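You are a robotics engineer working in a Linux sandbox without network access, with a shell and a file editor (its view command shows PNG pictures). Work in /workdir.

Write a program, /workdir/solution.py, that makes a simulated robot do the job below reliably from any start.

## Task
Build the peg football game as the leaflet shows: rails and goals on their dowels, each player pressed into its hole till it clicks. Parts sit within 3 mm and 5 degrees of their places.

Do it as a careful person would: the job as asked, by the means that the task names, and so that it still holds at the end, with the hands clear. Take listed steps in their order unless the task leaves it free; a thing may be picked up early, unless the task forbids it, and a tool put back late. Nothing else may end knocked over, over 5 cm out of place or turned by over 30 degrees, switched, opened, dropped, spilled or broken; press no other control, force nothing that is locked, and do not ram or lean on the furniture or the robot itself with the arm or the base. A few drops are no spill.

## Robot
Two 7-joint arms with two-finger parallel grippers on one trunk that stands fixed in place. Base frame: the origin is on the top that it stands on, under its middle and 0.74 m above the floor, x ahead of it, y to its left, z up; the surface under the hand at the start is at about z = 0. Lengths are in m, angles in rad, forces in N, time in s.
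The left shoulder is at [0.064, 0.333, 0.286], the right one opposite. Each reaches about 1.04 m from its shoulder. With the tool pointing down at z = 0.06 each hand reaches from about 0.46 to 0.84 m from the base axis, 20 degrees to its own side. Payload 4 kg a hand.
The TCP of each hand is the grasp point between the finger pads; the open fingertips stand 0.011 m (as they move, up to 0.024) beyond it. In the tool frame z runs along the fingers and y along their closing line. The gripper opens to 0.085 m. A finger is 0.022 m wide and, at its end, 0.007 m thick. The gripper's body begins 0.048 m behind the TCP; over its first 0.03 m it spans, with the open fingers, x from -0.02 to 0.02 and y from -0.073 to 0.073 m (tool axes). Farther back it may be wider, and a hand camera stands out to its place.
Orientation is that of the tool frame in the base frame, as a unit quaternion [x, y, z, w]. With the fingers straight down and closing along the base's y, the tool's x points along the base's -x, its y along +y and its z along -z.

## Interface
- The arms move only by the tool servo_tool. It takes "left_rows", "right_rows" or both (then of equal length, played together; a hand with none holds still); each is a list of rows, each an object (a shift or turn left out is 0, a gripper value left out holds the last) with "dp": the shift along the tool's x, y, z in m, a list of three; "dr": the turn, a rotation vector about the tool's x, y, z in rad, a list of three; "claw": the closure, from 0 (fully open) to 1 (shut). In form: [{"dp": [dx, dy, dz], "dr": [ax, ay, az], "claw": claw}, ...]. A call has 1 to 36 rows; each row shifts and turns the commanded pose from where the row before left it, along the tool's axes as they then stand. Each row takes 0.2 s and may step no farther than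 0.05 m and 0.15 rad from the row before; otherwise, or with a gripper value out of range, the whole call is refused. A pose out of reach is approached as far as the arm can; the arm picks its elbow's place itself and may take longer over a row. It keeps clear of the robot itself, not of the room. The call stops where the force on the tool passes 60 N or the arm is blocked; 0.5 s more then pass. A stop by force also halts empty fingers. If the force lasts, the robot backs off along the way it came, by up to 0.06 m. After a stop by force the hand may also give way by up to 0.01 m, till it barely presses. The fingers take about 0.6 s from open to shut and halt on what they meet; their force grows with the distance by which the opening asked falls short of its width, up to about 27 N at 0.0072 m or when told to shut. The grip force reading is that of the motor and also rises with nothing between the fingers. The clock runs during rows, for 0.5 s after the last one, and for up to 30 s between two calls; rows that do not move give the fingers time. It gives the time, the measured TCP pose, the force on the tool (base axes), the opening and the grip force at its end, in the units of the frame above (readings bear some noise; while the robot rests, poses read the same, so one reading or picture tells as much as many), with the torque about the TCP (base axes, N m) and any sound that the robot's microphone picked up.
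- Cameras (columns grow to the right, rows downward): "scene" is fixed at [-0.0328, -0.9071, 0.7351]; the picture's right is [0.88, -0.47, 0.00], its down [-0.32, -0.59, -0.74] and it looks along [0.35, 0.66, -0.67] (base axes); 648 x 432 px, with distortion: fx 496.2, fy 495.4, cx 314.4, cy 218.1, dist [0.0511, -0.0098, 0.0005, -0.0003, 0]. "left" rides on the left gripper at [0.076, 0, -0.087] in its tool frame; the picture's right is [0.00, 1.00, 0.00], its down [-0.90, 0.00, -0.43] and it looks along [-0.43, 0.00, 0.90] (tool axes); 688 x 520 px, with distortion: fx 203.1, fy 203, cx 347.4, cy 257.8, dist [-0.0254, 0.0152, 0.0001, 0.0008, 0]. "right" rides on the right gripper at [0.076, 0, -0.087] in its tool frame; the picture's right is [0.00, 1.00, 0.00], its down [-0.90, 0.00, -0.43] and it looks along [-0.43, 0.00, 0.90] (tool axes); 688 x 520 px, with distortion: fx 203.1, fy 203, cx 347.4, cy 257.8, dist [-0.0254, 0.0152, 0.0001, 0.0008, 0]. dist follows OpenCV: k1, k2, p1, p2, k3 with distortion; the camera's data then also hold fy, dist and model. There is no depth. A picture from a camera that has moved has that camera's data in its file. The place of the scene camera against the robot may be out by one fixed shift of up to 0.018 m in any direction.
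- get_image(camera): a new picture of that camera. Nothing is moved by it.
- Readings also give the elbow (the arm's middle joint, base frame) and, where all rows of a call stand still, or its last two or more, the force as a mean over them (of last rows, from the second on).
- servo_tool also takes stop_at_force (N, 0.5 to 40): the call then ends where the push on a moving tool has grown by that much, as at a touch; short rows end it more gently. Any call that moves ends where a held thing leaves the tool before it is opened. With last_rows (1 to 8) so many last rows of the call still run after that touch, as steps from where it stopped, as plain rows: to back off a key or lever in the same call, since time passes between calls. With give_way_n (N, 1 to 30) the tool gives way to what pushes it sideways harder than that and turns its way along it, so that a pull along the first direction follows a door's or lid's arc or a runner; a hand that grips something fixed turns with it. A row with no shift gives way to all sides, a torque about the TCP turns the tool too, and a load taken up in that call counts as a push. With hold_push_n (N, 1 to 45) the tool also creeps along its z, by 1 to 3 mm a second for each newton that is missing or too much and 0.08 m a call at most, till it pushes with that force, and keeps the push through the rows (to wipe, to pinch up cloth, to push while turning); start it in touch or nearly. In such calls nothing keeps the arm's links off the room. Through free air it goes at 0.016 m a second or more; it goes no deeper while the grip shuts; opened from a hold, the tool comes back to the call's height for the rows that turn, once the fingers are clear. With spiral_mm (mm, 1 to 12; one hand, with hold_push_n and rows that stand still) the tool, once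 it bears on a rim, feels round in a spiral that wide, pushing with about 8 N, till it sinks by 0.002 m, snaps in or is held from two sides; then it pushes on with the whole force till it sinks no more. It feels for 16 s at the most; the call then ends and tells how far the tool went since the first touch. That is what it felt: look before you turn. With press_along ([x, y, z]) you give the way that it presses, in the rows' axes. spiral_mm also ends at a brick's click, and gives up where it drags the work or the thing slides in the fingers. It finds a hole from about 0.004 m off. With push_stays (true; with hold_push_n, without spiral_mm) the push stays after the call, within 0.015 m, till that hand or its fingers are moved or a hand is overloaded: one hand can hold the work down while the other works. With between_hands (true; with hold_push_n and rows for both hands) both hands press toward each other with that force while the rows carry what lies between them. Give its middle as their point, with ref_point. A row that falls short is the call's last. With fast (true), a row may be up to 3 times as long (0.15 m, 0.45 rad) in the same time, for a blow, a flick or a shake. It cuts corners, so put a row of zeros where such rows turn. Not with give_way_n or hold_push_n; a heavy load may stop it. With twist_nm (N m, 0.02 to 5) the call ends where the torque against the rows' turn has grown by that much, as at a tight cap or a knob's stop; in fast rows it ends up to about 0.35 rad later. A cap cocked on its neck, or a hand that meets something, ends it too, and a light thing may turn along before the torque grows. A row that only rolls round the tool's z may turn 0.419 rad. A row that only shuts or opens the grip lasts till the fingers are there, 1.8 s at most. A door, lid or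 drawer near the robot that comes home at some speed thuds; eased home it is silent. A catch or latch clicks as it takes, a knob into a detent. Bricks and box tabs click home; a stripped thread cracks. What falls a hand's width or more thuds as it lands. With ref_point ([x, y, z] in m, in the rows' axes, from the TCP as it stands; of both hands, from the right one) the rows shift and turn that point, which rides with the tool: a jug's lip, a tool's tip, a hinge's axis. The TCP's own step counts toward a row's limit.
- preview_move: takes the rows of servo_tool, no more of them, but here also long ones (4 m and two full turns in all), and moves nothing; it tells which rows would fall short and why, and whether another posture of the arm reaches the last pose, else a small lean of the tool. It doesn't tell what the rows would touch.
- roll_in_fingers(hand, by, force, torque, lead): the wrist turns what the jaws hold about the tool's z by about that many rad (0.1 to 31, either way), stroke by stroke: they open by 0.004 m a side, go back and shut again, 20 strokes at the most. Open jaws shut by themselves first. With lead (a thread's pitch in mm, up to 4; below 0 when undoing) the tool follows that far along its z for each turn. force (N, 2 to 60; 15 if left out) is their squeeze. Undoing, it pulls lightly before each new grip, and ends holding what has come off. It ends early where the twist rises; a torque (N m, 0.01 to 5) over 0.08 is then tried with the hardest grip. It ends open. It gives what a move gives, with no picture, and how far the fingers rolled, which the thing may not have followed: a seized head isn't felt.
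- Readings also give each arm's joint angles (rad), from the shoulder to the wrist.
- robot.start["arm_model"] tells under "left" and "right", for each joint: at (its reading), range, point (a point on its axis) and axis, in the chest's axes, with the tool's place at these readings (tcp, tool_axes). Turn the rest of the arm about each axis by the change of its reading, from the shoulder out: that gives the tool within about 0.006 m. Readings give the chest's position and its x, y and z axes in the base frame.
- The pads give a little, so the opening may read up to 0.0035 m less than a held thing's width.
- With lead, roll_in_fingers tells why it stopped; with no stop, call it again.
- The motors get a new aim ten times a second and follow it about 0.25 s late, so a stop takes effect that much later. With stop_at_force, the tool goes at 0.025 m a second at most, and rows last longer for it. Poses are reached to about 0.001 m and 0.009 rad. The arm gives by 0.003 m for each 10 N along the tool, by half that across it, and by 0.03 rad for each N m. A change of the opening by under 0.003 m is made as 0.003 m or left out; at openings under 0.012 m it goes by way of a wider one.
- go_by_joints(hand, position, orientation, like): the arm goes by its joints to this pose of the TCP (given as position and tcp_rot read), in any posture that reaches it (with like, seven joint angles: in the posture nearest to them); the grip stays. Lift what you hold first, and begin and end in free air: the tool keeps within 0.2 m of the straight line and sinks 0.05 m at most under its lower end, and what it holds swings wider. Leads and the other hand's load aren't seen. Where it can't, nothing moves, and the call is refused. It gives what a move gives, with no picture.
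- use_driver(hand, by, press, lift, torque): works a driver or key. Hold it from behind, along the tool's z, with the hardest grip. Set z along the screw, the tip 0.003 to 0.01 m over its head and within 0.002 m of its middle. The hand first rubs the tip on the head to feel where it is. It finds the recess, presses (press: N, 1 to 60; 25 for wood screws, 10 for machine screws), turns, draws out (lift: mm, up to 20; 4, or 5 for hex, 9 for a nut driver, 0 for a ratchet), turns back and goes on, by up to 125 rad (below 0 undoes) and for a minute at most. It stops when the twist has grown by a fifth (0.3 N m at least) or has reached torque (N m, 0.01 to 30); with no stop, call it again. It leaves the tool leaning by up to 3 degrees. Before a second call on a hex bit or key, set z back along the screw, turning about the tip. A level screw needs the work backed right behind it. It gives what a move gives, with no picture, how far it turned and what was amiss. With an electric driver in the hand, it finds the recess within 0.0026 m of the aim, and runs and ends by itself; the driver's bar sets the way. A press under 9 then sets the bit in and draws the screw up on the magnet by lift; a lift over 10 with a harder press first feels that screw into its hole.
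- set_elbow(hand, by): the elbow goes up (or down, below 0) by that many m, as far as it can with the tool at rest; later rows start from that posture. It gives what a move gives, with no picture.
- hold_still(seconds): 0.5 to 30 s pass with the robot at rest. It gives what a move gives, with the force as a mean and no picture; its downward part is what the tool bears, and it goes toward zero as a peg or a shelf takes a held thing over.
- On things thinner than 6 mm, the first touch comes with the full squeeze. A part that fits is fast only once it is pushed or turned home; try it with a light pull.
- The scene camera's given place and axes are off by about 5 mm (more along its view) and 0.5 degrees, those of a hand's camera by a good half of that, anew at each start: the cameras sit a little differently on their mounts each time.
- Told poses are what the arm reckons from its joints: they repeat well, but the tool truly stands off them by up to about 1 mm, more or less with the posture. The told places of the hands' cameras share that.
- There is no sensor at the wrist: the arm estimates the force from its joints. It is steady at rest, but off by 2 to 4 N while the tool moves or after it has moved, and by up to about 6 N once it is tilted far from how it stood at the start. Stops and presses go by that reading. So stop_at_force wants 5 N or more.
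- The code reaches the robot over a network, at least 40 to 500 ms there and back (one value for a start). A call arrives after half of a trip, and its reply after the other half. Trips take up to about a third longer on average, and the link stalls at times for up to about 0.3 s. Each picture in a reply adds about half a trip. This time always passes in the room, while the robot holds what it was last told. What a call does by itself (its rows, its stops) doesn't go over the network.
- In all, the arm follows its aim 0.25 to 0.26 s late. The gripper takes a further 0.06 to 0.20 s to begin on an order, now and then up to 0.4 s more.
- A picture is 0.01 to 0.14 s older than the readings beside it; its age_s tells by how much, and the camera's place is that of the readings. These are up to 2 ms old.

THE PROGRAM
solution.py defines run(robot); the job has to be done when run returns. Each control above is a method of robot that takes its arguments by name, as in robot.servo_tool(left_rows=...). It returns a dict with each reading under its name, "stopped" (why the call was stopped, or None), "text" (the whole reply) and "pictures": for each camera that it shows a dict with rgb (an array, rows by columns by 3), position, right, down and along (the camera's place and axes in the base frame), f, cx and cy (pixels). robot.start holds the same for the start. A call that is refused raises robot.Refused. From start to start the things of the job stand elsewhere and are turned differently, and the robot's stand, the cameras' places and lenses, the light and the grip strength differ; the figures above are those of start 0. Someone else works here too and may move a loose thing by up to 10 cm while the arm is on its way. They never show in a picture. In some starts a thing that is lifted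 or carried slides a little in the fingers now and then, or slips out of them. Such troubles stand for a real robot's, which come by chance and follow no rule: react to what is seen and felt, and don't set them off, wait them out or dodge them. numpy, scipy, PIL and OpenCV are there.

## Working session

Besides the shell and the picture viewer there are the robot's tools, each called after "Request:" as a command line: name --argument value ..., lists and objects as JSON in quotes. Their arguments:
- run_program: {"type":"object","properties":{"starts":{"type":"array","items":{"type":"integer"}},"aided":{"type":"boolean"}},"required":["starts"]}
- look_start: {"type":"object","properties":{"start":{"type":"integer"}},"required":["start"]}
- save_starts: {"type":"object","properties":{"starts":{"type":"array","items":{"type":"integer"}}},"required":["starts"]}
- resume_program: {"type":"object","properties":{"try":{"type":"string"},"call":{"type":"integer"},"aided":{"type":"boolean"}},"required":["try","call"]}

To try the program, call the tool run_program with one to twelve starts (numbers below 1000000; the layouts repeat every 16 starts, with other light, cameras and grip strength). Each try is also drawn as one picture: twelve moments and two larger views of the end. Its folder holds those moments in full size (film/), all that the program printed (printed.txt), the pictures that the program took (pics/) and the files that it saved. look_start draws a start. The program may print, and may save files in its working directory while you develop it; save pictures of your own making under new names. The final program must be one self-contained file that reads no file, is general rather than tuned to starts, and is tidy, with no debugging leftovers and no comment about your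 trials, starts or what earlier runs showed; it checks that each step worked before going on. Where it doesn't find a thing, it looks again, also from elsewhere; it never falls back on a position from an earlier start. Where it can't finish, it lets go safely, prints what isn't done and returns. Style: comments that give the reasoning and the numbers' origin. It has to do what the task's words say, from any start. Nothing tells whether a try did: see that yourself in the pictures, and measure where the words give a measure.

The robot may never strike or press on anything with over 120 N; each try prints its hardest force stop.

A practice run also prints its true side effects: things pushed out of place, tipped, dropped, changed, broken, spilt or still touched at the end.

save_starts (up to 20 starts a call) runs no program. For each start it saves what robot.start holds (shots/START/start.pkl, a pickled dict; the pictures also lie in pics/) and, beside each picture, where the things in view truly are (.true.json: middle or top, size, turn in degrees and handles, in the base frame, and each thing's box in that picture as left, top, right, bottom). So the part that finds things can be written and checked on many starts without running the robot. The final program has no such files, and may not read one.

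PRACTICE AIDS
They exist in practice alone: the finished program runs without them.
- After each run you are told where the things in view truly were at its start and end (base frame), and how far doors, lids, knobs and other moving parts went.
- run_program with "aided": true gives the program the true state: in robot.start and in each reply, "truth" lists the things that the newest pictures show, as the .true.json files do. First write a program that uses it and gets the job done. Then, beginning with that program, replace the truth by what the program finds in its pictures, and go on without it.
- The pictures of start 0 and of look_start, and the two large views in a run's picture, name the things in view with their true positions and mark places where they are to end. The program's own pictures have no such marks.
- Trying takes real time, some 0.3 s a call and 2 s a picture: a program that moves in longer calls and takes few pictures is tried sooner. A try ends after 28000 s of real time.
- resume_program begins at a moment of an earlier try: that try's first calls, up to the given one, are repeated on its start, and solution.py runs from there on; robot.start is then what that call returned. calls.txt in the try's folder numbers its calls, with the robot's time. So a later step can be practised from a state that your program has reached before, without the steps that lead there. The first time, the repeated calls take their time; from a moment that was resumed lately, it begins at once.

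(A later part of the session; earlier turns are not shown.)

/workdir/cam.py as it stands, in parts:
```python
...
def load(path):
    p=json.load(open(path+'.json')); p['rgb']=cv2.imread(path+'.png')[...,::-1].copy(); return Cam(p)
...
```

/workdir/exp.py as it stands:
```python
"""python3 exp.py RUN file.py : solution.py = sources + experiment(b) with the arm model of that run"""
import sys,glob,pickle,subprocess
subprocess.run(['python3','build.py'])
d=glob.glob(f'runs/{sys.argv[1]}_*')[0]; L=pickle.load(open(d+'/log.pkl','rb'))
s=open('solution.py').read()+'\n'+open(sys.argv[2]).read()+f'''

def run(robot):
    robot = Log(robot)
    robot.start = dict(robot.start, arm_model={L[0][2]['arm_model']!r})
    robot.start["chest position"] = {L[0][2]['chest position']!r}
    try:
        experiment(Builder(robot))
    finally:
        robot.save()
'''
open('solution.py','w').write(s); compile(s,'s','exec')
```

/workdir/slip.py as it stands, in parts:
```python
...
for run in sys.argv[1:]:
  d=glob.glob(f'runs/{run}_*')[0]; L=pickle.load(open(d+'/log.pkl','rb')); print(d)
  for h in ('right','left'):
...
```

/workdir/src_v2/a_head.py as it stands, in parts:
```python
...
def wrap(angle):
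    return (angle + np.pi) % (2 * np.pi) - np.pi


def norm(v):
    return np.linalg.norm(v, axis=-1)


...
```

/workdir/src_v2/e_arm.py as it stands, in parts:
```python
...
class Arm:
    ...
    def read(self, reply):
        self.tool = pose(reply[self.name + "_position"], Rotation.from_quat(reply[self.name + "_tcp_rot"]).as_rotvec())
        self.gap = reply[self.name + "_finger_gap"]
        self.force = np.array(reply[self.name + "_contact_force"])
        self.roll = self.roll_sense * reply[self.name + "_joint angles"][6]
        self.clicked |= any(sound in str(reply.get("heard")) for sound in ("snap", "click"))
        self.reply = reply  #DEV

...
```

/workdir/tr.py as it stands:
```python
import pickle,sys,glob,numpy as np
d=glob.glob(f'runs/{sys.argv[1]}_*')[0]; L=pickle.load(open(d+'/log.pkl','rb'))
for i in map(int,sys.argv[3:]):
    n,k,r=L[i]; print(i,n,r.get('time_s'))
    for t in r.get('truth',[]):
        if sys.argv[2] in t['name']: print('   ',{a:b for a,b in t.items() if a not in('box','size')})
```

```bash
cd /workdir && sed -i "s#glob.glob(f'runs/{run}_\*')\[0\]#glob.glob(f'runs/{run}*')[0]#" rp.py slip.py && sed -i "s#runs/{sys.argv\[1\]}_\*#runs/{sys.argv[1]}*#" tr.py exp.py && cat > ev.py <<'E'
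"""things that moved while not in the shut hand; and the held things' slides"""
import pickle,sys,glob
exec(open('src/a_head.py').read())
np.set_printoptions(suppress=True,precision=0,linewidth=200)
for d in sorted(sum([glob.glob(f'runs/{a}*') for a in sys.argv[1:]],[])):
    L=pickle.load(open(d+'/log.pkl','rb')); print('==',d)
    prev=None; held={}
    for i,(n,k,r) in enumerate(L):
        t=r.get('truth')
        if not t or 'right_position' not in r: continue
        hands=[np.array(r[h+'_position']) for h in ('left','right')]
        if prev:
          for a in t:
            c=np.array(a['centre'])
            same=[b for b in prev if b['name']==a['name']]
            if not same: continue
            b=min(same,key=lambda b:norm(np.array(b['centre'])-c))
            dd=norm(np.array(b['centre'])-c); dy=abs(wrap(np.radians(a['yaw']-b['yaw'])))
            near=min(norm(c-h) for h in hands)
            cnt=sum(x['name']==a['name'] for x in t)==len(same)
            if cnt and (dd>0.0025 or dy>0.04 and 'player' not in a['name'] or abs(a['tilt']-b['tilt'])>6) and (near>(0.1 if 'rail' in a['name'] else 0.045) or 'board' in a['name']) and a['name']!='blue player':
                print(' ',i,n,round(r['time_s']),a['name'],np.array(b['centre'])*1000,b['yaw'],b['tilt'],'->',c*1000,a['yaw'],a['tilt'],'hand',min(hands,key=lambda h:norm(c-h))*1000,(r.get('stopped') or '')[:70])
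        prev=t
E
python3 ev.py 010 011 | cut -c1-230
```

```text
== runs/010_start17
  563 servo_tool 763 short end rail [ 298. -359.   31.] 173.0 0 -> [ 292. -359.   31.] 172.0 0 hand [ 212. -184.   49.] 
  563 servo_tool 763 goal [ 300. -339.   41.] -97.0 0 -> [ 295. -338.   41.] -98.0 0 hand [ 212. -184.   49.] 
  563 servo_tool 763 red player [ 363. -273.   32.] -51.0 0 -> [ 360. -274.   32.] -52.0 0 hand [ 212. -184.   49.] 
  563 servo_tool 763 red player [ 259. -216.   33.] -23.0 0 -> [ 257. -214.   33.] -24.0 0 hand [ 212. -184.   49.] 
== runs/010_start26
== runs/011_start18
  437 servo_tool 502 short end rail [309.  79.  30.] -2.0 0 -> [317.  81.  14.] -2.0 0 hand [371.  30. 126.] stopped in row 4 (right hand): the held thing left the tool; the comma
== runs/011_start19
  410 servo_tool 572 football board [ 283. -214.   16.] -87.0 0 -> [ 181. -219.   16.] -65.0 0 hand [358. -47. 124.] stopped in row 26 (right hand): the held thing left the tool; the comm
  410 servo_tool 572 short end rail [317.  25.  14.] 3.0 0 -> [297. -96.  27.] -141.0 34 hand [358. -47. 124.] stopped in row 26 (right hand): the held thing left the tool; the comm
  410 servo_tool 572 goal [275. -76.  41.] 93.0 0 -> [123. -94.  41.] 115.0 0 hand [358. -47. 124.] stopped in row 26 (right hand): the held thing left the tool; the comm
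  410 servo_tool 572 goal [ 291. -352.   41.] -87.0 0 -> [ 239. -345.   41.] -65.0 0 hand [358. -47. 124.] stopped in row 26 (right hand): the held thing left the tool; the comm
  410 servo_tool 572 red player [ 225. -152.   33.] 18.0 0 -> [ 137. -124.   33.] 25.0 0 hand [358. -47. 124.] stopped in row 26 (right hand): the held thing left the tool; the comm
  410 servo_tool 572 red player [ 225. -152.   33.] 18.0 0 -> [ 162. -178.   33.] 23.0 0 hand [358. -47. 124.] stopped in row 26 (right hand): the held thing left the tool; the comm
  410 servo_tool 572 red player [ 225. -152.   33.] 18.0 0 -> [ 104. -183.   33.] 40.0 0 hand [358. -47. 124.] stopped in row 26 (right hand): the held thing left the tool; the comm
  410 servo_tool 572 red player [ 225. -152.   33.] 18.0 0 -> [ 202. -136.   34.] 9.0 5 hand [358. -47. 124.] stopped in row 26 (right hand): the held thing left the tool; the comm
  410 servo_tool 572 red player [ 229. -237.   33.] -11.0 0 -> [ 258. -255.   33.] -20.0 0 hand [358. -47. 124.] stopped in row 26 (right hand): the held thing left the tool; the comm
  410 servo_tool 572 red player [ 229. -237.   33.] -11.0 0 -> [ 140. -260.   33.] 11.0 0 hand [358. -47. 124.] stopped in row 26 (right hand): the held thing left the tool; the comm
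  428 servo_tool 595 short end rail [297. -96.  27.] -142.0 34 -> [ 301. -101.   25.] -143.0 8 hand [ 321. -330.  215.] 
  428 servo_tool 595 short end rail [297. -96.  27.] -142.0 34 -> [289. -73.  25.] 28.0 8 hand [ 321. -330.  215.] 
== runs/011_start21
== runs/011_start23
  529 servo_tool 635 short end rail [ 250. -354.   32.] -13.0 7 -> [ 250. -353.   31.] -13.0 0 hand [ 186. -174.   67.] 
== runs/011_start25
  52 servo_tool 86 red player [ 387. -167.   36.] -23.0 3 -> [ 386. -168.   32.] -23.0 1 hand [ 384. -169.   78.] 
  100 servo_tool 142 red player [ 340. -216.   36.] -23.0 4 -> [ 339. -216.   33.] -23.0 2 hand [ 338. -217.   78.] 
== runs/011_start27
== runs/011_start28
== runs/011_start30
  82 servo_tool 112 red player [ 367. -124.   36.] -14.0 3 -> [ 367. -125.   32.] -14.0 0 hand [ 366. -125.   77.] 
  567 servo_tool 719 short end rail [308. -14.  30.] 15.0 7 -> [308. -16.  31.] 14.0 0 hand [ 210. -194.   58.] stopped in row 13 (left hand): the force on the tool changed by as muc
  568 servo_tool 720 short end rail [308. -16.  31.] 14.0 0 -> [308. -14.  30.] 15.0 7 hand [ 211. -193.   63.] 
  575 servo_tool 727 short end rail [309. -14.  30.] 14.0 7 -> [309. -16.  31.] 13.0 0 hand [ 209. -192.   58.] stopped in row 7 (left hand): the force on the tool changed by as much
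  577 servo_tool 736 short end rail [309. -17.  31.] 12.0 0 -> [309. -15.  30.] 13.0 7 hand [ 206. -193.   62.] 
  584 servo_tool 742 short end rail [309. -15.  30.] 13.0 8 -> [309. -17.  31.] 12.0 0 hand [ 210. -192.   57.] stopped in row 6 (left hand): the force on the tool changed by as much
  585 servo_tool 759 short end rail [309. -17.  31.] 12.0 0 -> [311. -19.  31.] 10.0 0 hand [ 211. -190.   56.] 
```

```bash
cd /workdir && grep -v "facing\|settled" runs/011_start18/printed.txt | sed -n '/plan the end rail at (-158/,$p' | cut -c1-220 | head -60; echo; grep -v "facing\|settled" runs/011_start19/printed.txt | sed -n '/plan the end rail at (-158/,$p' | cut -c1-220 | head -30
```

```text
[390 448s p90] plan the end rail at (-158, 0) mm on the board right 1.16 [304.75  27.83   2.79] grip [-59.88   0.    28.11] 8.0 headings [-2.  0.]
[392 452s p91] confirm [ 1.49 -0.76  0.  ] 1.0 69
[394 454s p92] confirm [-0.98  0.08  0.  ] 1.0 80
[397 457s p93] both [ 0.95 -0.16  1.42] 1.0 1.0 [306.22  26.99   4.21] [-0.17 -0.03  0.  ]
[398 458s p93] gripped 14.0 [-1.2  0.   1. ] [62.72  0.05 17.84]
[401 461s p94] in hand [ 0.01 -0.34 -0.48] [ 0.   -0.01 -0.17] 0.9 53 14.0
[403 463s p95] in hand [ 0.01 -0.17  0.36] [ 0.   -0.23 -0.01] 0.9 54 14.0
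[408 468s p95] stage 1 [-0.83  0.17  8.74] [-0.7  1.   0. ] False [-0.12, -0.18, 0.17]
[410 469s p96] in hand [0.02 0.15 0.21] [-0.   -0.45 -0.04] 0.92 54 14.0
[412 472s p96] stage 1 [ 0.24 -0.32  9.46] [-0.1  0.2  1.6] False [-0.23, -0.11, 0.25]
[413 476s p96] spiral stopped in row 3 (right hand): it sank and bears again, or is held from two sides; the commanded pose is now the measured one None
[413 476s p96] after spiral [-0.86  0.58 -1.54]
[416 478s p97] seat [ 0.33  0.64 -0.35] [-0.   -0.17 -0.09] 0.92 67
[418 479s p97] pressing pose [0. 0.] 0.04
[420 484s p97] pressed [ 0.45  0.25 -0.08] [-0.9 -0.1  1.4] False
[422 484s p97] pressing pose [0. 0.] 0.02
[424 489s p97] pressed [-0.45 -0.35 -0.28] [-1.6 -0.5  2.4] False
[426 490s p97] plan the end rail at (158, 0) mm on the board right 1.15 [306.47  80.24   3.14] grip [62.   0.  26.8] 0.0 headings [-2.  0.]
[428 493s p98] confirm [ 2.95 -0.42  0.  ] 0.92 105
[430 494s p99] confirm [-1.21  0.47  0.  ] 1.0 65
[433 497s p100] both [ 0.87 -0.4   1.45] 1.0 1.0 [309.07  79.89   4.6 ] [-0.11  0.12  0.  ]
[435 500s p100] gripped 14.0 [-1.4  0.6  0.5] [-61.57   0.63  26.  ]
[437 502s p100] stopped stopped in row 4 (right hand): the held thing left the tool; the commanded pose is now the measured one None
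the end rail at (158, 0) mm on the board: the right hand did not arrive: stopped in row 4 (right hand): the held thing left the tool; the commanded pose is now the measured one
[437 502s p100] LOST OR STUCK 0.0 [0.37 0.03 0.13] [{'name': 'football board', 'centre': [0.304, -0.194, 0.016], 'size': [0.33, 0.22, 0.032], 'yaw': -89.0, 'tilt': 0, 'foot_top_z': [0.0, 0.032]}, {'name': 'long side rail
[439 503s p101] TRUTH
[450 536s p106] found end rail [317.79  79.34   2.83] 178 0.98
[451 536s p106] preview left hand would fall short: row 11, 12 (row 11: the arm would meet the other arm; short by 0.062 m and 0.0 rad; no clear posture reaches the last pose from here; it does with the tool turned by [-
[453 544s p106] plan the end rail at (158, 0) mm on the board right 1.85 [317.79  79.34   2.83] grip [62.   0.  26.8] 0.0 headings [-2.  0.]
[455 549s p107] confirm [-0.39  1.88  0.  ] 0.91 107
[457 552s p108] confirm [-0.86  0.23  0.  ] 1.0 67
[459 554s p109] both [ 0.37 -0.19  1.53] 1.0 1.0 [316.91  81.25   4.36] [-0.16  0.04  0.  ]
[460 555s p109] gripped 14.0 [-1.9 -0.5  1.8] [-61.52  -0.36  25.69]
[463 561s p110] in hand [ 0.    0.05 -1.05] [-0.    0.52  0.06] 0.38 15 14.0
[465 562s p111] in hand [ 0.   -0.05 -0.73] [-0.    0.39 -0.07] 0.49 19 14.0
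the end rail at (158, 0) mm on the board: the right hand did not arrive: None
[467 564s p111] LOST OR STUCK 0.014 [ 0.37 -0.35  0.06] [{'name': 'football board', 'centre': [0.304, -0.194, 0.016], 'size': [0.33, 0.22, 0.032], 'yaw': -89.0, 'tilt': 0, 'foot_top_z': [0.0, 0.032]}, {'name': 'long side
Traceback (most recent call last):
  File "solution.py", line 1244, in run
    self.fill(place)
    ~~~~~~~~~^^^^^^^
  File "solution.py", line 1219, in fill
    self.put(place, seat, grip, held)
    ~~~~~~~~^^^^^^^^^^^^^^^^^^^^^^^^^
  File "solution.py", line 1127, in put
    arm.settle(shifted(home, (entry + 4 * MM) * UP if attempt == 0 else (left + 5 * MM) * UP), apply(held, shape.joints))
    ~~~~~~~~~~^^^^^^^^^^^^^^^^^^^^^^^^^^^^^^^^^^^^^^^^^^^^^^^^^^^^^^^^^^^^^^^^^^^^^^^^^^^^^^^^^^^^^^^^^^^^^^^^^^^^^^^^^^^
  File "solution.py", line 749, in settle
    self.go([self.aim @ pose(share * rest[:3, 3], share * turn_of(rest))])
    ~~~~~~~^^^^^^^^^^^^^^^^^^^^^^^^^^^^^^^^^^^^^^^^^^^^^^^^^^^^^^^^^^^^^^^
  File "solution.py", line 732, in go
    raise Trouble(f"the {self.name} hand did not arrive: {stopped}")
<run_path>.Trouble: the right hand did not arrive: None

During handling of the above exception, another exception occurred:

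Traceback (most recent call last):

[399 551s p92] plan the end rail at (-158, 0) mm on the board right 3.43 [297.8   58.65   2.78] grip [88.99  0.   35.26] 22.0 headings [-178.    3.]
[401 556s p93] confirm [-1.64 -0.94  0.  ] 0.92 109
[403 558s p94] confirm [1.38 0.05 0.  ] 0.89 105
[406 561s p95] both [-1.49  0.01  1.4 ] 0.98 0.96 [296.04  57.77   4.18] [0.05 0.03 0.  ]
[408 564s p95] gripped 14.0 [-0.1 -0.7 -0.3] [-70.49  -0.62  64.38]
[410 572s p95] stopped stopped in row 26 (right hand): the held thing left the tool; the commanded pose is now the measured one None
the end rail at (-158, 0) mm on the board: the right hand did not arrive: stopped in row 26 (right hand): the held thing left the tool; the commanded pose is now the measured one
[410 572s p95] LOST OR STUCK 0.0 [ 0.36 -0.05  0.12] [{'name': 'football board', 'centre': [0.181, -0.219, 0.016], 'size': [0.33, 0.22, 0.032], 'yaw': -65.0, 'tilt': 0, 'foot_top_z': [0.0, 0.032]}, {'name': 'long side ra
[412 573s p96] TRUTH ('short end rail', [0.297, -0.096, 0.027], 34)
[413 573s p96] plan the end rail at (-158, 0) mm on the board right 1.16 [319.04  25.71   2.94] grip [-59.88   0.    28.11] 8.0 headings [3. 3.]
[415 576s p97] confirm [-2.59 -0.49  0.  ] 1.0 70
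[417 578s p98] confirm [-1.61 -0.47  0.  ] 1.0 78
[420 582s p99] both [1.45 0.07 1.35] 0.99 1.0 [316.3   24.83   4.29] [-0.23 -0.09  0.  ]
[422 585s p99] gripped 14.0 [ 1.3 -2.3 -1.3] [62.65  0.06 20.29]
[425 588s p100] in hand [0.01 0.65 0.33] [-0.    0.09  0.18] 0.94 51 14.0
the end rail at (-158, 0) mm on the board: the board is not where it was
[425 588s p100] LOST OR STUCK 0.014 [ 0.21 -0.06  0.13] [{'name': 'football board', 'centre': [0.181, -0.219, 0.016], 'size': [0.33, 0.22, 0.032], 'yaw': -65.0, 'tilt': 0, 'foot_top_z': [0.0, 0.032]}, {'name': 'long side
[427 591s p101] TRUTH ('short end rail', [0.297, -0.096, 0.027], 34)
[428 595s p101] HEARD thud
[431 602s p103] found red player [ 158.68 -180.51   15.  ] 0 0.87
[431 602s p103] found red player [  98.86 -185.63   15.  ] 0 0.87
[431 602s p103] found red player [ 135.49 -264.85   15.  ] 0 0.88
[431 602s p103] found blue player [ 118.16 -227.31   15.  ] 0 0.72
the end rail at (-158, 0) mm on the board: no grip reaches both a end rail and its place
the end rail at (-158, 0) mm on the board: no grip reaches both a end rail and its place
the end rail at (158, 0) mm on the board: no grip reaches both a end rail and its place
the end rail at (158, 0) mm on the board: no grip reaches both a end rail and its place
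the end rail at (158, 0) mm on the board: no grip reaches both a end rail and its place
the end rail at (158, 0) mm on the board: no grip reaches both a end rail and its place
[507 877s p137] plan the side rail at (0, -103) mm on the board left 0.72 [313.46 173.43   3.62] grip [ 0.   0.  26.8] 0.0 headings [  2. -87.]
```

```bash
cd /workdir && cat > lg.py <<'E'
import pickle,sys,glob,numpy as np
np.set_printoptions(suppress=True,precision=3,linewidth=220)
d=glob.glob(f'runs/{sys.argv[1]}*')[0]; L=pickle.load(open(d+'/log.pkl','rb'))
for i in range(int(sys.argv[2]),min(int(sys.argv[3])+1,len(L))):
    n,k,r=L[i]
    h='left' if ('left_rows' in k or k.get('camera')=='left' or k.get('hand')=='left') else 'right'
    if n=='servo_tool': print(i,h[0],len(k[h+'_rows']),{a:b for a,b in k.items() if 'rows' not in a},r['time_s'],np.array(r[h+'_position']),'F',r[h+'_contact_force'],'gap',r[h+'_finger_gap'],np.array(r[h+'_joint angles']),r.get('heard') or '',(r['stopped'] or '')[:80], r['text'][:int(sys.argv[4])] if len(sys.argv)>4 else '')
    else: print(i,n,r['text'][:150].replace('\n',' ') if n!='get_image' else '')
E
python3 lg.py 011_start18 424 470; python3 - <<'E'
import pickle
L=pickle.load(open('/workdir/runs/011_start18/log.pkl','rb'))
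print(L[467][2]['text'][:1200]); print(L[468][2]['text'][:600]); print(L[467][1])
E
```

```text
424 r 13 {'stop_at_force': 15} 489.4 [ 0.377 -0.037  0.065] F [-1.6, -0.5, 2.4] gap 0.0 [ 0.874  0.623  0.188  1.89  -0.183  0.642 -0.572]  stopped in row 13 (right hand): the force on the tool changed by as much as was  
425 r 1 {} 490.3 [ 0.377 -0.037  0.086] F [-0.9, 0.4, 0.6] gap 0.0 [ 0.883  0.583  0.199  1.876 -0.171  0.696 -0.583]   
426 preview_move every row is in reach
427 r 5 {} 492.8 [0.292 0.081 0.125] F [-0.6, 0.4, 0.1] gap 0.028 [ 1.201  0.586  0.216  1.693 -0.147  0.881 -0.965]   
428 get_image 
429 r 3 {} 494.5 [0.372 0.077 0.056] F [-2.6, -0.8, 0.5] gap 0.028 [ 1.03   0.768  0.183  1.6   -0.176  0.791 -0.812]   
430 get_image 
431 r 1 {} 495.6 [0.369 0.078 0.056] F [-1.9, -0.2, 0.4] gap 0.028 [ 1.026  0.766  0.18   1.606 -0.183  0.787 -0.813]   
432 r 6 {'stop_at_force': 8} 497.4 [0.37  0.078 0.03 ] F [-1.6, 0.4, 0.8] gap 0.028 [ 1.026  0.813  0.175  1.614 -0.187  0.733 -0.808]   
433 get_image 
434 r 1 {} 498.4 [0.37  0.078 0.031] F [-1.6, 0.5, 0.6] gap 0.028 [ 1.025  0.812  0.173  1.613 -0.187  0.735 -0.806]   
435 r 1 {} 499.6 [0.37  0.078 0.031] F [-1.4, 0.6, 0.5] gap 0.014 [ 1.025  0.812  0.173  1.613 -0.187  0.735 -0.806]   
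436 r 4 {} 501.1 [0.37  0.077 0.047] F [-1.6, 0.2, -1.2] gap 0.014 [ 1.028  0.784  0.18   1.606 -0.18   0.77  -0.812]   
437 r 13 {} 502.2 [0.371 0.03  0.126] F [-0.2, 1.8, -0.2] gap 0.0 [ 0.984  0.586  0.197  1.686 -0.143  0.88  -0.77 ]  stopped in row 4 (right hand): the held thing left the tool; the commanded pose  
438 r 2 {} 503.4 [0.371 0.03  0.201] F [-1.9, 0.1, 1.1] gap 0.0851 [ 0.993  0.487  0.209  1.581 -0.113  1.08  -0.798]   
439 get_image 
440 r 10 {} 507.0 [ 0.321 -0.33   0.216] F [-1.7, 0.1, 1.0] gap 0.0851 [ 0.442 -0.003  0.449  2.189  0.003  0.956  0.003]   
441 get_image 
442 r 6 {} 514.1 [ 0.251 -0.153  0.216] F [-0.6, 0.2, -0.1] gap 0.0851 [0.794 0.009 0.051 2.176 0.    0.96  0.009]   
443 get_image 
444 r 12 {} 521.9 [ 0.251 -0.509  0.217] F [-0.2, 0.6, 0.8] gap 0.0851 [-0.003 -0.014  0.756  2.192  0.014  0.96  -0.003]   
445 get_image 
446 r 3 {} 528.1 [ 0.34  -0.523  0.256] F [-2.0, 0.0, -0.1] gap 0.0851 [ 0.007  0.147  0.707  1.904 -0.105  1.124  0.136]   
447 l 5 {} 529.7 [0.319 0.329 0.215] F [0.2, 0.9, -1.3] gap 0.0851 [ 0.654 -0.016  0.656  2.201  0.012  0.951 -0.005]   
448 get_image 
449 l 6 {} 536.1 [0.25  0.152 0.215] F [-0.1, -0.2, -0.2] gap 0.0851 [0.995 0.    0.248 2.189 0.002 0.948 0.003]   
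450 get_image 
451 preview_move left hand would fall short: row 11, 12 (row 11: the arm would meet the other arm; short by 0.062 m and 0.0 rad; no clear posture reaches the last pose
452 l 11 {} 544.5 [0.339 0.521 0.255] F [-0.5, 0.7, -1.7] gap 0.0851 [ 0.274  0.185  1.042  1.92  -0.183  1.133  0.236]   
453 preview_move every row is in reach
454 r 16 {} 549.4 [0.304 0.079 0.125] F [-1.9, 1.2, 1.3] gap 0.028 [ 1.047  0.588  0.03   1.677 -0.024  0.874 -1.045]   
455 get_image 
456 r 3 {} 551.7 [0.379 0.078 0.056] F [-0.9, -0.3, 0.4] gap 0.028 [ 0.92   0.777  0.028  1.574 -0.031  0.794 -0.923]   
457 get_image 
458 r 6 {'stop_at_force': 8} 553.8 [0.378 0.078 0.029] F [-2.0, -0.5, 1.5] gap 0.028 [ 0.92   0.82   0.026  1.587 -0.033  0.738 -0.923]   
459 get_image 
460 r 1 {} 555.3 [0.378 0.078 0.03 ] F [-1.9, -0.5, 1.8] gap 0.014 [ 0.922  0.82   0.028  1.588 -0.033  0.737 -0.923]   
461 r 4 {} 556.8 [0.378 0.078 0.046] F [-0.9, 0.1, -1.2] gap 0.014 [ 0.922  0.791  0.028  1.581 -0.031  0.771 -0.925]   
462 r 13 {} 560.8 [ 0.367 -0.353  0.125] F [-1.2, 1.2, -0.2] gap 0.014 [-0.01   0.295  0.082  2.217 -0.04   0.634  0.126]   
463 get_image 
464 r 3 {} 562.2 [ 0.368 -0.352  0.069] F [-3.2, 0.8, 15.6] gap 0.014 [-0.026  0.445  0.063  2.276 -0.065  0.424  0.147]   
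465 get_image 
466 r 1 {} 563.3 [ 0.368 -0.352  0.067] F [-4.9, 1.9, 30.5] gap 0.014 [-0.031  0.445  0.059  2.29  -0.066  0.398  0.152]   
467 r 1 {} 564.1 [ 0.368 -0.352  0.063] F [-4.0, 3.1, 32.4] gap 0.014 [-0.03   0.459  0.058  2.292 -0.068  0.386  0.152]   
468 r 4 {} 566.3 [ 0.367 -0.352  0.188] F [-1.0, 0.9, -1.1] gap 0.014 [ 0.003  0.162  0.089  2.114 -0.016  0.867  0.103]   
time_s: 564.1
left_position: [0.339, 0.5212, 0.2546]
left_tcp_rot: [0.955, 0.297, 0.002, 0.003]
left_contact_force: [-0.4, 0.2, -2.3]
left_ft_torque: [-0.03, -0.17, -0.22]
left_finger_gap: 0.0851
left_grasp_force: 0.0
left_joint angles: [0.274, 0.185, 1.042, 1.92, -0.183, 1.133, 0.236]
left_elbow: [0.1419, 0.3161, 0.6979]
right_position: [0.3684, -0.3521, 0.0632]
right_tcp_rot: [1.0, 0.003, 0.004, 0.001]
right_contact_force: [-4.0, 3.1, 32.4]
right_ft_torque: [-0.04, -0.38, 0.25]
right_finger_gap: 0.014
right_grasp_force: 38.5
right_joint angles: [-0.03, 0.459, 0.058, 2.292, -0.068, 0.386, 0.152]
right_elbow: [0.2461, -0.3411, 0.663]
right joints allow a turn about the tool's z of: [4.363, -4.189]
chest position: [-0.0001, 0.0001, 0.2857]
chest axes: [[1.0, 0.0, 0.0004], [0.0, 1.0, -0.0004], [-0.0004, 0.0004, 1.0]]
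time_s: 566.3
left_position: [0.3391, 0.5211, 0.2546]
left_tcp_rot: [0.955, 0.297, 0.002, 0.002]
left_contact_force: [-0.4, 0.2, -2.2]
left_ft_torque: [-0.03, -0.18, -0.23]
left_finger_gap: 0.0851
left_grasp_force: 0.1
left_joint angles: [0.274, 0.185, 1.042, 1.92, -0.183, 1.133, 0.236]
left_elbow: [0.1419, 0.3161, 0.6979]
right_position: [0.3668, -0.3524, 0.188]
right_tcp_rot: [1.0, 0.003, -0.001, 0.001]
right_contact_force: [-1.0, 0.9, -1.1]
right_ft_torque: [-0.18, -0.41, -0.01]
right_finger_gap: 0.014
right_grasp_force: 38.3
right_joint angles: [0.003, 0.162, 0.089, 2.114, -0.016, 0.867, 0
{'right_rows': [{'dp': [-0.001469932059905532, -0.00010741145875386993, 0.005529944916053693], 'dr': [2.1100392534644154e-05, -0.007999893695870584, 0.0007248300373970262]}]}
```

View /workdir/runs/011_start19/film.png

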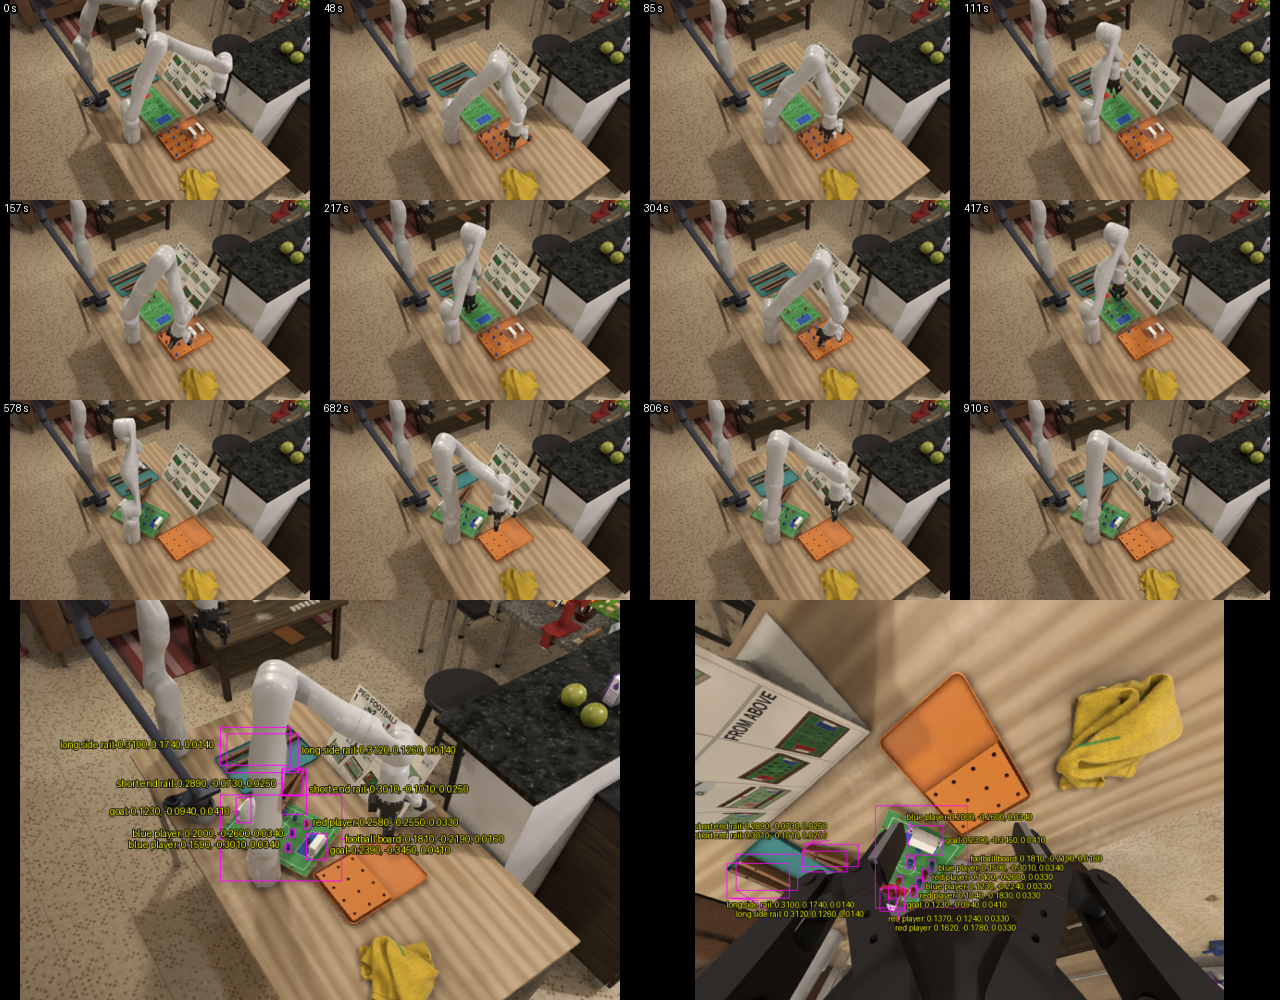

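```bash
cd /workdir && python3 tr.py 011_start18 "end rail" 435 436 437 460 461 462 464 466 467 468; python3 tr.py 011_start19 "end rail" 408 409 410; python3 lg.py 011_start19 405 411; for s in 18 19 21 23 25 27 28 30; do python3 slip.py 011_start$s | grep -v "blue player\|stop_at\|rows 1 " | cut -c1-150; done
```

```text
435 servo_tool 499.6
    {'name': 'short end rail', 'centre': [0.309, 0.08, 0.014], 'yaw': -2.0, 'tilt': 0, 'foot_top_z': [0.004, 0.024]}
    {'name': 'short end rail', 'centre': [0.303, -0.036, 0.031], 'yaw': 1.0, 'tilt': 0, 'foot_top_z': [0.021, 0.041]}
436 servo_tool 501.1
    {'name': 'short end rail', 'centre': [0.309, 0.079, 0.03], 'yaw': -2.0, 'tilt': 0, 'foot_top_z': [0.02, 0.04]}
    {'name': 'short end rail', 'centre': [0.303, -0.036, 0.031], 'yaw': 1.0, 'tilt': 0, 'foot_top_z': [0.021, 0.041]}
437 servo_tool 502.2
    {'name': 'short end rail', 'centre': [0.317, 0.081, 0.014], 'yaw': -2.0, 'tilt': 0, 'foot_top_z': [0.004, 0.024]}
    {'name': 'short end rail', 'centre': [0.303, -0.036, 0.031], 'yaw': 1.0, 'tilt': 0, 'foot_top_z': [0.021, 0.041]}
460 servo_tool 555.3
    {'name': 'short end rail', 'centre': [0.317, 0.081, 0.014], 'yaw': -3.0, 'tilt': 0, 'foot_top_z': [0.004, 0.024]}
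    {'name': 'short end rail', 'centre': [0.303, -0.036, 0.031], 'yaw': 1.0, 'tilt': 0, 'foot_top_z': [0.021, 0.041]}
461 servo_tool 556.8
    {'name': 'short end rail', 'centre': [0.318, 0.081, 0.018], 'yaw': -3.0, 'tilt': 0, 'foot_top_z': [0.008, 0.028]}
    {'name': 'short end rail', 'centre': [0.303, -0.036, 0.031], 'yaw': 1.0, 'tilt': 0, 'foot_top_z': [0.021, 0.041]}
462 servo_tool 560.8
    {'name': 'short end rail', 'centre': [0.307, -0.353, 0.097], 'yaw': 0.0, 'tilt': 0, 'foot_top_z': [0.086, 0.107]}
    {'name': 'short end rail', 'centre': [0.303, -0.036, 0.031], 'yaw': 1.0, 'tilt': 0, 'foot_top_z': [0.021, 0.041]}
464 servo_tool 562.2
    {'name': 'short end rail', 'centre': [0.308, -0.352, 0.042], 'yaw': 0.0, 'tilt': 0, 'foot_top_z': [0.032, 0.052]}
    {'name': 'short end rail', 'centre': [0.303, -0.036, 0.031], 'yaw': 1.0, 'tilt': 0, 'foot_top_z': [0.021, 0.041]}
466 servo_tool 563.3
    {'name': 'short end rail', 'centre': [0.308, -0.352, 0.042], 'yaw': 0.0, 'tilt': 0, 'foot_top_z': [0.032, 0.052]}
    {'name': 'short end rail', 'centre': [0.303, -0.036, 0.031], 'yaw': 1.0, 'tilt': 0, 'foot_top_z': [0.021, 0.041]}
467 servo_tool 564.1
    {'name': 'short end rail', 'centre': [0.308, -0.352, 0.042], 'yaw': 0.0, 'tilt': 0, 'foot_top_z': [0.032, 0.052]}
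    {'name': 'short end rail', 'centre': [0.303, -0.036, 0.031], 'yaw': 1.0, 'tilt': 0, 'foot_top_z': [0.021, 0.041]}
468 servo_tool 566.3
    {'name': 'short end rail', 'centre': [0.306, -0.353, 0.167], 'yaw': 0.0, 'tilt': 1, 'foot_top_z': [0.156, 0.178]}
    {'name': 'short end rail', 'centre': [0.303, -0.036, 0.031], 'yaw': 1.0, 'tilt': 0, 'foot_top_z': [0.021, 0.041]}
408 servo_tool 564.3
    {'name': 'short end rail', 'centre': [0.295, 0.058, 0.014], 'yaw': 2.0, 'tilt': 0, 'foot_top_z': [0.004, 0.024]}
    {'name': 'short end rail', 'centre': [0.317, 0.025, 0.014], 'yaw': 3.0, 'tilt': 0, 'foot_top_z': [0.004, 0.024]}
409 servo_tool 565.9
    {'name': 'short end rail', 'centre': [0.295, 0.058, 0.03], 'yaw': 2.0, 'tilt': 0, 'foot_top_z': [0.02, 0.04]}
    {'name': 'short end rail', 'centre': [0.317, 0.025, 0.014], 'yaw': 3.0, 'tilt': 0, 'foot_top_z': [0.004, 0.024]}
410 servo_tool 571.7
    {'name': 'short end rail', 'centre': [0.297, -0.096, 0.027], 'yaw': -141.0, 'tilt': 34, 'foot_top_z': [0.0, 0.054]}
    {'name': 'short end rail', 'centre': [0.317, 0.025, 0.014], 'yaw': 3.0, 'tilt': 0, 'foot_top_z': [0.004, 0.024]}
405 r 6 {'stop_at_force': 8} 561.4 [0.208 0.054 0.036] F [0.7, -1.3, 0.9] gap 0.0216 [ 1.436  0.675 -0.065  2.077  0.925  0.532  0.86 ]   
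406 get_image 
407 r 1 {} 562.8 [0.207 0.055 0.038] F [-0.2, -0.6, -0.5] gap 0.0216 [ 1.435  0.674 -0.068  2.075  0.922  0.538  0.862]   
408 r 1 {} 564.3 [0.207 0.055 0.038] F [-0.1, -0.7, -0.3] gap 0.014 [ 1.435  0.674 -0.068  2.075  0.922  0.538  0.862]   
409 r 4 {} 565.9 [0.207 0.054 0.054] F [-0.4, -1.2, -1.7] gap 0.014 [ 1.41   0.635 -0.101  2.068  0.881  0.579  0.911]   
410 r 26 {} 571.7 [ 0.357 -0.047  0.124] F [2.2, 0.0, 1.1] gap 0.0 [ 0.775  0.668  0.25   1.616 -0.34   1.218 -0.222]  stopped in row 26 (right hand): the held thing left the tool; the commanded pose 
411 r 2 {} 573.1 [ 0.358 -0.047  0.2  ] F [1.4, -0.9, -0.6] gap 0.0851 [ 0.782  0.562  0.258  1.525 -0.298  1.401 -0.286]   
runs/011_start18
  108 right red player moved [ 0.1 -0.5  0.2] tilt 0 -> 2 z 0.067 gap 0.0148 rows 3 []  
  139 right red player moved [-0.1 -0.2  0.3] tilt 0 -> 2 z 0.067 gap 0.0148 rows 3 []  
  378 right goal moved [-0.5 -1.3 -0.1] tilt 0 -> 5 z 0.125 gap 0.0641 rows 36 []  
  379 right goal moved [-0.3 -0.  -0.1] tilt 5 -> 0 z 0.125 gap 0.0641 rows 2 []  
  437 right short end rail moved [-3.6 68.4 77.4] tilt 0 -> 0 z 0.126 gap 0.0 rows 13 [] stopped in row 4 (right hand): the held thing left the tool; 
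  461 right short end rail moved [ 1.1 -0.2 12. ] tilt 0 -> 0 z 0.046 gap 0.014 rows 4 []  
runs/011_start19
  162 right red player moved [-0.6  0.6 -0.3] tilt 0 -> 2 z 0.066 gap 0.0148 rows 3 []  
  384 right goal moved [-0.1 -0.2  0.2] tilt 0 -> 3 z 0.125 gap 0.0641 rows 36 []  
  385 right goal moved [ 0.7  0.2 -0.2] tilt 3 -> 0 z 0.124 gap 0.0641 rows 2 []  
  387 right goal moved [-0.8  0.1 -0.4] tilt 0 -> 4 z 0.067 gap 0.0641 rows 3 []  
runs/011_start21
runs/011_start23
  23 right red player moved [-0.3  0.2 -0.7] tilt 0 -> 2 z 0.066 gap 0.015 rows 3 []  
  106 right red player moved [-0.6  0.   0.1] tilt 0 -> 2 z 0.064 gap 0.015 rows 3 []  
  162 right red player moved [0.3 0.1 0.2] tilt 0 -> 2 z 0.066 gap 0.015 rows 3 []  
  376 right goal moved [-0.3 -0.7  3.4] tilt 0 -> 0 z 0.127 gap 0.0639 rows 14 []  
runs/011_start25
  22 right red player moved [ 0.1 -0.4  0.1] tilt 0 -> 2 z 0.068 gap 0.0149 rows 3 []  
runs/011_start27
  347 left goal moved [-0.5 -2.7  0.1] tilt 0 -> 0 z 0.126 gap 0.064 rows 26 []  
runs/011_start28
  164 right red player moved [ 0.7 -0.5  0. ] tilt 0 -> 2 z 0.066 gap 0.0148 rows 3 []  
  533 right short end rail moved [0.3 0.  5.1] tilt 0 -> 4 z 0.126 gap 0.014 rows 4 []  
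  576 right short end rail moved [ 0.1 -0.4  2.6] tilt 0 -> 2 z 0.124 gap 0.014 rows 15 []  
runs/011_start30
  143 right red player moved [ 0.6  0.  -0.5] tilt 0 -> 2 z 0.067 gap 0.0148 rows 3 []  
  171 right red player moved [-0.2  0.3  1. ] tilt 0 -> 2 z 0.067 gap 0.0148 rows 3 []  
  202 right red player moved [0.5 0.1 0.1] tilt 0 -> 2 z 0.066 gap 0.0148 rows 3 []  
  417 right goal moved [-0.2  0.5 -0.2] tilt 0 -> 2 z 0.068 gap 0.064 rows 3 []  
  445 right goal moved [-0.2 -0.1  0.7] tilt 0 -> 3 z 0.124 gap 0.064 rows 36 []  
  446 right goal moved [ 0.5  0.3 -0.5] tilt 3 -> 0 z 0.124 gap 0.064 rows 2 []  
  492 left short end rail moved [-15.7   0.1 -33.3] tilt 0 -> 31 z 0.069 gap 0.014 rows 3 []  
  504 left short end rail moved [10.2  0.4 19.4] tilt 24 -> 5 z 0.047 gap 0.014 rows 3 ['hold_push_n', 'spiral_mm', 'press_along'] stopped in row 3 (l
  529 left short end rail moved [ 4.   0.1 15.5] tilt 7 -> 7 z 0.055 gap 0.014 rows 4 []  
  530 left short end rail moved [-17.5  45.4   4.8] tilt 7 -> 0 z 0.124 gap 0.014 rows 12 []  
```

```bash
cd /workdir && grep -v "facing\|settled" runs/011_start30/printed.txt | sed -n '/plan the end rail at (-158/,/plan the side/p' | cut -c1-200 | head -40; python3 lg.py 011_start30 486 494;  python3 tr.py 011_start30 "end rail" 489 490 492 494 | grep -v 0.014; echo; grep -v "facing\|settled" runs/011_start28/printed.txt | sed 's/np.float64//g' | awk -F'[[ ]' '$2>=355 && $2<=400' | cut -c1-420; python3 lg.py 011_start28 362 380
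```

```text
[471 570s p99] plan the end rail at (-158, 0) mm on the board left 1.16 [325.99  80.69   2.21] grip [-59.88   0.    28.11] 8.0 headings [-0.  1.]
[479 589s p103] mount [-0.59  1.12 -3.08] [-0.16  0.02  0.13] -0.0031891315487375376 [0.08 0.21]
[481 594s p104] confirm [-0.41  1.01  0.  ] 1.0 70
[483 596s p105] confirm [-1.99 -0.02  0.  ] 1.0 77
[486 599s p106] both [1.78 0.07 2.02] 1.0 1.0 [325.37  81.75   4.23] [-0.28  0.02  0.  ]
[488 601s p106] gripped 14.0 [ 0.2 -1.2  1.2] [63.09 -0.46 19.29]
[491 605s p107] in hand [0.   0.1  0.03] [-0.    0.04  0.09] 0.94 49 14.0
[493 606s p108] in hand [ 0.   -0.08 -0.16] [0.   1.32 0.02] 0.21 11 14.0
[499 612s p108] stage 1 [-0.88  1.47 11.96] [1.5 0.8 2.8] False [-0.01, 0.23, 0.12]
[501 613s p109] in hand [-0.    0.    1.01] [0.   0.33 0.  ] 0.08 4 14.0
[503 617s p109] stage 1 [0.57 0.11 8.99] [-0.2 -0.2  2.3] False [0.06, -0.02, 0.0]
[504 630s p109] spiral stopped in row 3 (left hand): it sank and bears again, or is held from two sides; the commanded pose is now the measured one None
[504 630s p109] after spiral [-2.63  2.11 -4.01]
[507 632s p110] seat [ 0.07  0.12 -0.15] [-0.   -0.04  0.12] 0.26 20
[509 633s p110] pressing pose [0. 0.] 0.06
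[511 638s p110] pressed [-0.72 -1.2  -0.32] [-2.3 -1.3  1.9] False
[513 639s p110] pressing pose [0. 0.] 0.03
[515 645s p110] pressed [ 1.21  1.48 -9.62] [-1.  -0.7  4.5] False
[517 646s p110] plan the end rail at (158, 0) mm on the board left 2.5 [326.09  28.27   2.36] grip [55.86  0.   34.87] 15.0 headings [ 180. -179.]
[519 652s p111] confirm [0.9  2.76 0.  ] 0.91 105
[521 654s p112] confirm [-0.6   0.32  0.  ] 0.93 98
[524 657s p113] both [-1.02 -0.26  1.97] 1.0 1.0 [325.37  31.1    4.33] [0.16 0.08 0.  ]
[528 661s p113] gripped 14.0 [-0.5  0.1  1.7] [-44.85  -0.51  47.77]
[531 666s p114] in hand [-0.   -0.14 -0.15] [ 0.    0.18 -0.07] 0.92 57 14.0
[533 667s p115] in hand [-0.01  0.03  0.52] [-0.   -0.13 -0.05] 0.81 48 14.0
[536 673s p115] stage 1 [ 0.18 -0.99 -0.57] [ 0.7 -0.1  4.8] False [0.11, 0.25, 0.13]
[539 675s p116] seat [0.21 0.21 0.14] [-0.    0.   -0.02] 0.86 63
[541 676s p116] pressing pose [165.   8.] 0.37
[543 681s p116] pressed [0.98 0.62 1.73] [-1.7 -0.9  1.6] False
[545 682s p116] pressing pose [300. -10.] 0.81
[547 690s p116] pressed [-0.19 -0.25  1.95] [-1.2  0.4  2.2] False
[549 692s p116] plan the side rail at (0, -103) mm on the board left 0.01 [327.16 178.51   2.56] grip [ 0.   0.  26.8] 0.0 headings [ -0. -89.]
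486 get_image 
487 l 1 {} 600.0 [0.265 0.081 0.032] F [-0.1, -1.2, 1.0] gap 0.0277 [ 0.747  0.606 -0.049  2.173 -0.154  0.466 -0.648]   
488 l 1 {} 601.3 [0.265 0.081 0.032] F [0.2, -1.2, 1.2] gap 0.014 [ 0.747  0.606 -0.049  2.173 -0.154  0.466 -0.648]   
489 l 4 {} 602.8 [0.265 0.081 0.048] F [-0.4, -1.8, 1.6] gap 0.014 [ 0.752  0.562 -0.044  2.162 -0.15   0.518 -0.656]   
490 l 5 {} 604.7 [ 0.251 -0.037  0.126] F [-0.5, -0.5, 0.1] gap 0.014 [ 0.995  0.517 -0.007  1.826 -0.15   0.874 -0.923]   
491 get_image 
492 l 3 {} 606.3 [ 0.252 -0.037  0.069] F [-2.8, -1.4, 5.0] gap 0.014 [ 0.986  0.623 -0.017  1.88  -0.162  0.714 -0.897]   
493 get_image 
494 l 1 {} 607.5 [ 0.252 -0.037  0.069] F [-1.5, -1.9, 13.2] gap 0.014 [ 0.974  0.625 -0.026  1.876 -0.168  0.719 -0.88 ]   
489 servo_tool 602.8
    {'name': 'short end rail', 'centre': [0.325, 0.081, 0.03], 'yaw': 0.0, 'tilt': 0, 'foot_top_z': [0.02, 0.04]}
490 servo_tool 604.7
    {'name': 'short end rail', 'centre': [0.311, -0.035, 0.108], 'yaw': 2.0, 'tilt': 0, 'foot_top_z': [0.098, 0.118]}
492 servo_tool 606.3
    {'name': 'short end rail', 'centre': [0.301, -0.035, 0.086], 'yaw': 2.0, 'tilt': 31, 'foot_top_z': [0.021, 0.15]}
494 servo_tool 607.5
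    {'name': 'short end rail', 'centre': [0.301, -0.035, 0.086], 'yaw': 1.0, 'tilt': 30, 'foot_top_z': [0.021, 0.15]}

[361 440s p74] press [-0.1, -0.1, 7.2, 6.4] [-0.2, -0.1, 6.0, 8.0] [-0.2, -0.1, 5.6, 11.1] [0.1, 0.1, 4.6, 14.8] [0.6, 0.1, 4.1, 16.8] [1.0, 0.2, 3.4, 19.9] [1.1, 0.2, 2.2, 20.7] [1.2, 0.3, 0.7, 23.0] [1.4, 0.1, -3.2, 16.5] False
[364 442s p75] seat [-0.01  0.35  2.82] [-2.89 -0.36  0.01] 0.96 64
[366 443s p75] pressing pose [0. 0.] 0.01
[377 457s p75] stopped stopped in row 1 (right hand): the force on the tool passed its limit at 60 N (the readings are from after the stop); the commanded pose is now the measured one snap
[377 457s p75] press [1.2, -0.3, 3.9, 0.9] [0.8, -0.0, 3.7, 4.5] [0.9, 0.3, 3.5, 8.9] [0.8, 0.5, 3.3, 13.6] [0.8, 0.2, 3.2, 17.9] [0.8, 0.7, 3.0, 21.6] [1.0, 0.5, 2.5, 24.3] True
[377 457s p75] pressed [-1.56 -0.11 -0.32] [-1.6  1.   2.7] True
[379 458s p76] seat [0.06 0.39 1.74] [-1.8  -0.19  0.  ] 0.91 52
[380 458s p76] plan the blue player at (-20, 55) mm on the board right 0.08 [ 255.79 -481.48   15.  ] grip [ 2.12  0.   28.11] 8.0 headings [-45.  49.]
[382 461s p77] confirm [ 3.21 -2.45 -0.  ] 0.91 61
[384 463s p78] confirm [ 0.14  0.72 -0.  ] 0.91 61
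[387 467s p79] both [ 0.25 -0.33  0.69] 0.88 0.9 [ 259.39 -483.54   15.69] [ 0.04  0.08 -0.  ]
[388 468s p79] gripped 14.8 [-0.7  0.9  0.6] [ 1.26  0.55 26.48]
[391 474s p80] in hand [-0.14 -0.19  0.01] [0.03 0.12 0.  ] 0.9 44 14.8
[393 476s p81] in hand [ 0.5   0.21 -0.03] [-0.04 -1.64 -0.  ] 0.9 44 14.8
[397 482s p81] stage 1 [0.54 0.56 5.54] [ 0.3  0.5 -2. ] False [-0.15, -0.03, 0.17]
362 r 1 {} 440.7 [ 0.389 -0.206  0.046] F [-0.4, 0.2, 0.6] gap 0.0148 [ 0.3    0.559 -0.08   2.171  0.119  0.405 -0.398]   
363 r 1 {} 441.8 [ 0.389 -0.206  0.046] F [-0.5, 0.5, 0.3] gap 0.0295 [ 0.298  0.559 -0.082  2.171  0.119  0.405 -0.398]   
364 get_image 
365 r 1 {} 443.4 [ 0.389 -0.206  0.085] F [0.2, 0.0, -0.3] gap 0.0295 [ 0.281  0.461 -0.105  2.14   0.099  0.532 -0.38 ]   
366 preview_move every row is in reach
367 r 3 {} 445.1 [ 0.39  -0.205  0.093] F [-0.7, 0.7, 1.4] gap 0.0 [ 0.29   0.45  -0.089  2.112  0.073  0.585 -0.431]   
368 r 1 {} 446.0 [ 0.39  -0.206  0.091] F [-0.9, 1.1, 0.8] gap 0.0 [ 0.288  0.452 -0.089  2.124  0.073  0.565 -0.429]   
369 r 15 {'stop_at_force': 6} 449.1 [ 0.39  -0.205  0.082] F [-0.7, 1.2, 2.0] gap 0.0 [ 0.291  0.473 -0.086  2.133  0.077  0.534 -0.433]  stopped in row 11 (right hand): the force on the tool changed by as much as was  
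370 r 1 {} 450.0 [ 0.389 -0.206  0.082] F [0.1, 1.3, 0.9] gap 0.0 [ 0.291  0.471 -0.086  2.136  0.077  0.532 -0.433]   
371 r 1 {} 451.0 [ 0.389 -0.206  0.082] F [0.8, -0.1, 4.5] gap 0.0 [ 0.293  0.469 -0.084  2.14   0.077  0.527 -0.435]   
372 r 1 {} 451.9 [ 0.389 -0.206  0.082] F [0.9, 1.3, 8.9] gap 0.0 [ 0.295  0.469 -0.084  2.14   0.079  0.524 -0.436]   
373 r 1 {} 452.9 [ 0.389 -0.205  0.081] F [0.4, 1.2, 13.6] gap 0.0 [ 0.297  0.469 -0.084  2.143  0.079  0.52  -0.438]   
374 r 1 {} 453.8 [ 0.389 -0.206  0.081] F [0.3, 1.9, 17.9] gap 0.0 [ 0.293  0.468 -0.086  2.145  0.077  0.515 -0.435]   
375 r 1 {} 454.8 [ 0.389 -0.205  0.081] F [0.8, 0.9, 21.6] gap 0.0 [ 0.295  0.468 -0.084  2.15   0.079  0.51  -0.436]   
376 r 1 {} 455.7 [ 0.389 -0.205  0.081] F [0.1, 1.4, 24.3] gap 0.0 [ 0.293  0.468 -0.086  2.15   0.077  0.508 -0.435]   
377 r 1 {} 456.8 [ 0.387 -0.206  0.078] F [-1.6, 1.0, 2.7] gap 0.0 [ 0.297  0.475 -0.082  2.152  0.079  0.508 -0.438] snap stopped in row 1 (right hand): the force on the tool passed its limit at 60 N (t 
378 r 1 {} 457.7 [ 0.388 -0.206  0.098] F [0.2, 0.2, -0.5] gap 0.0 [ 0.288  0.428 -0.091  2.129  0.07   0.576 -0.429]   
379 get_image 
380 preview_move every row is in reach
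```

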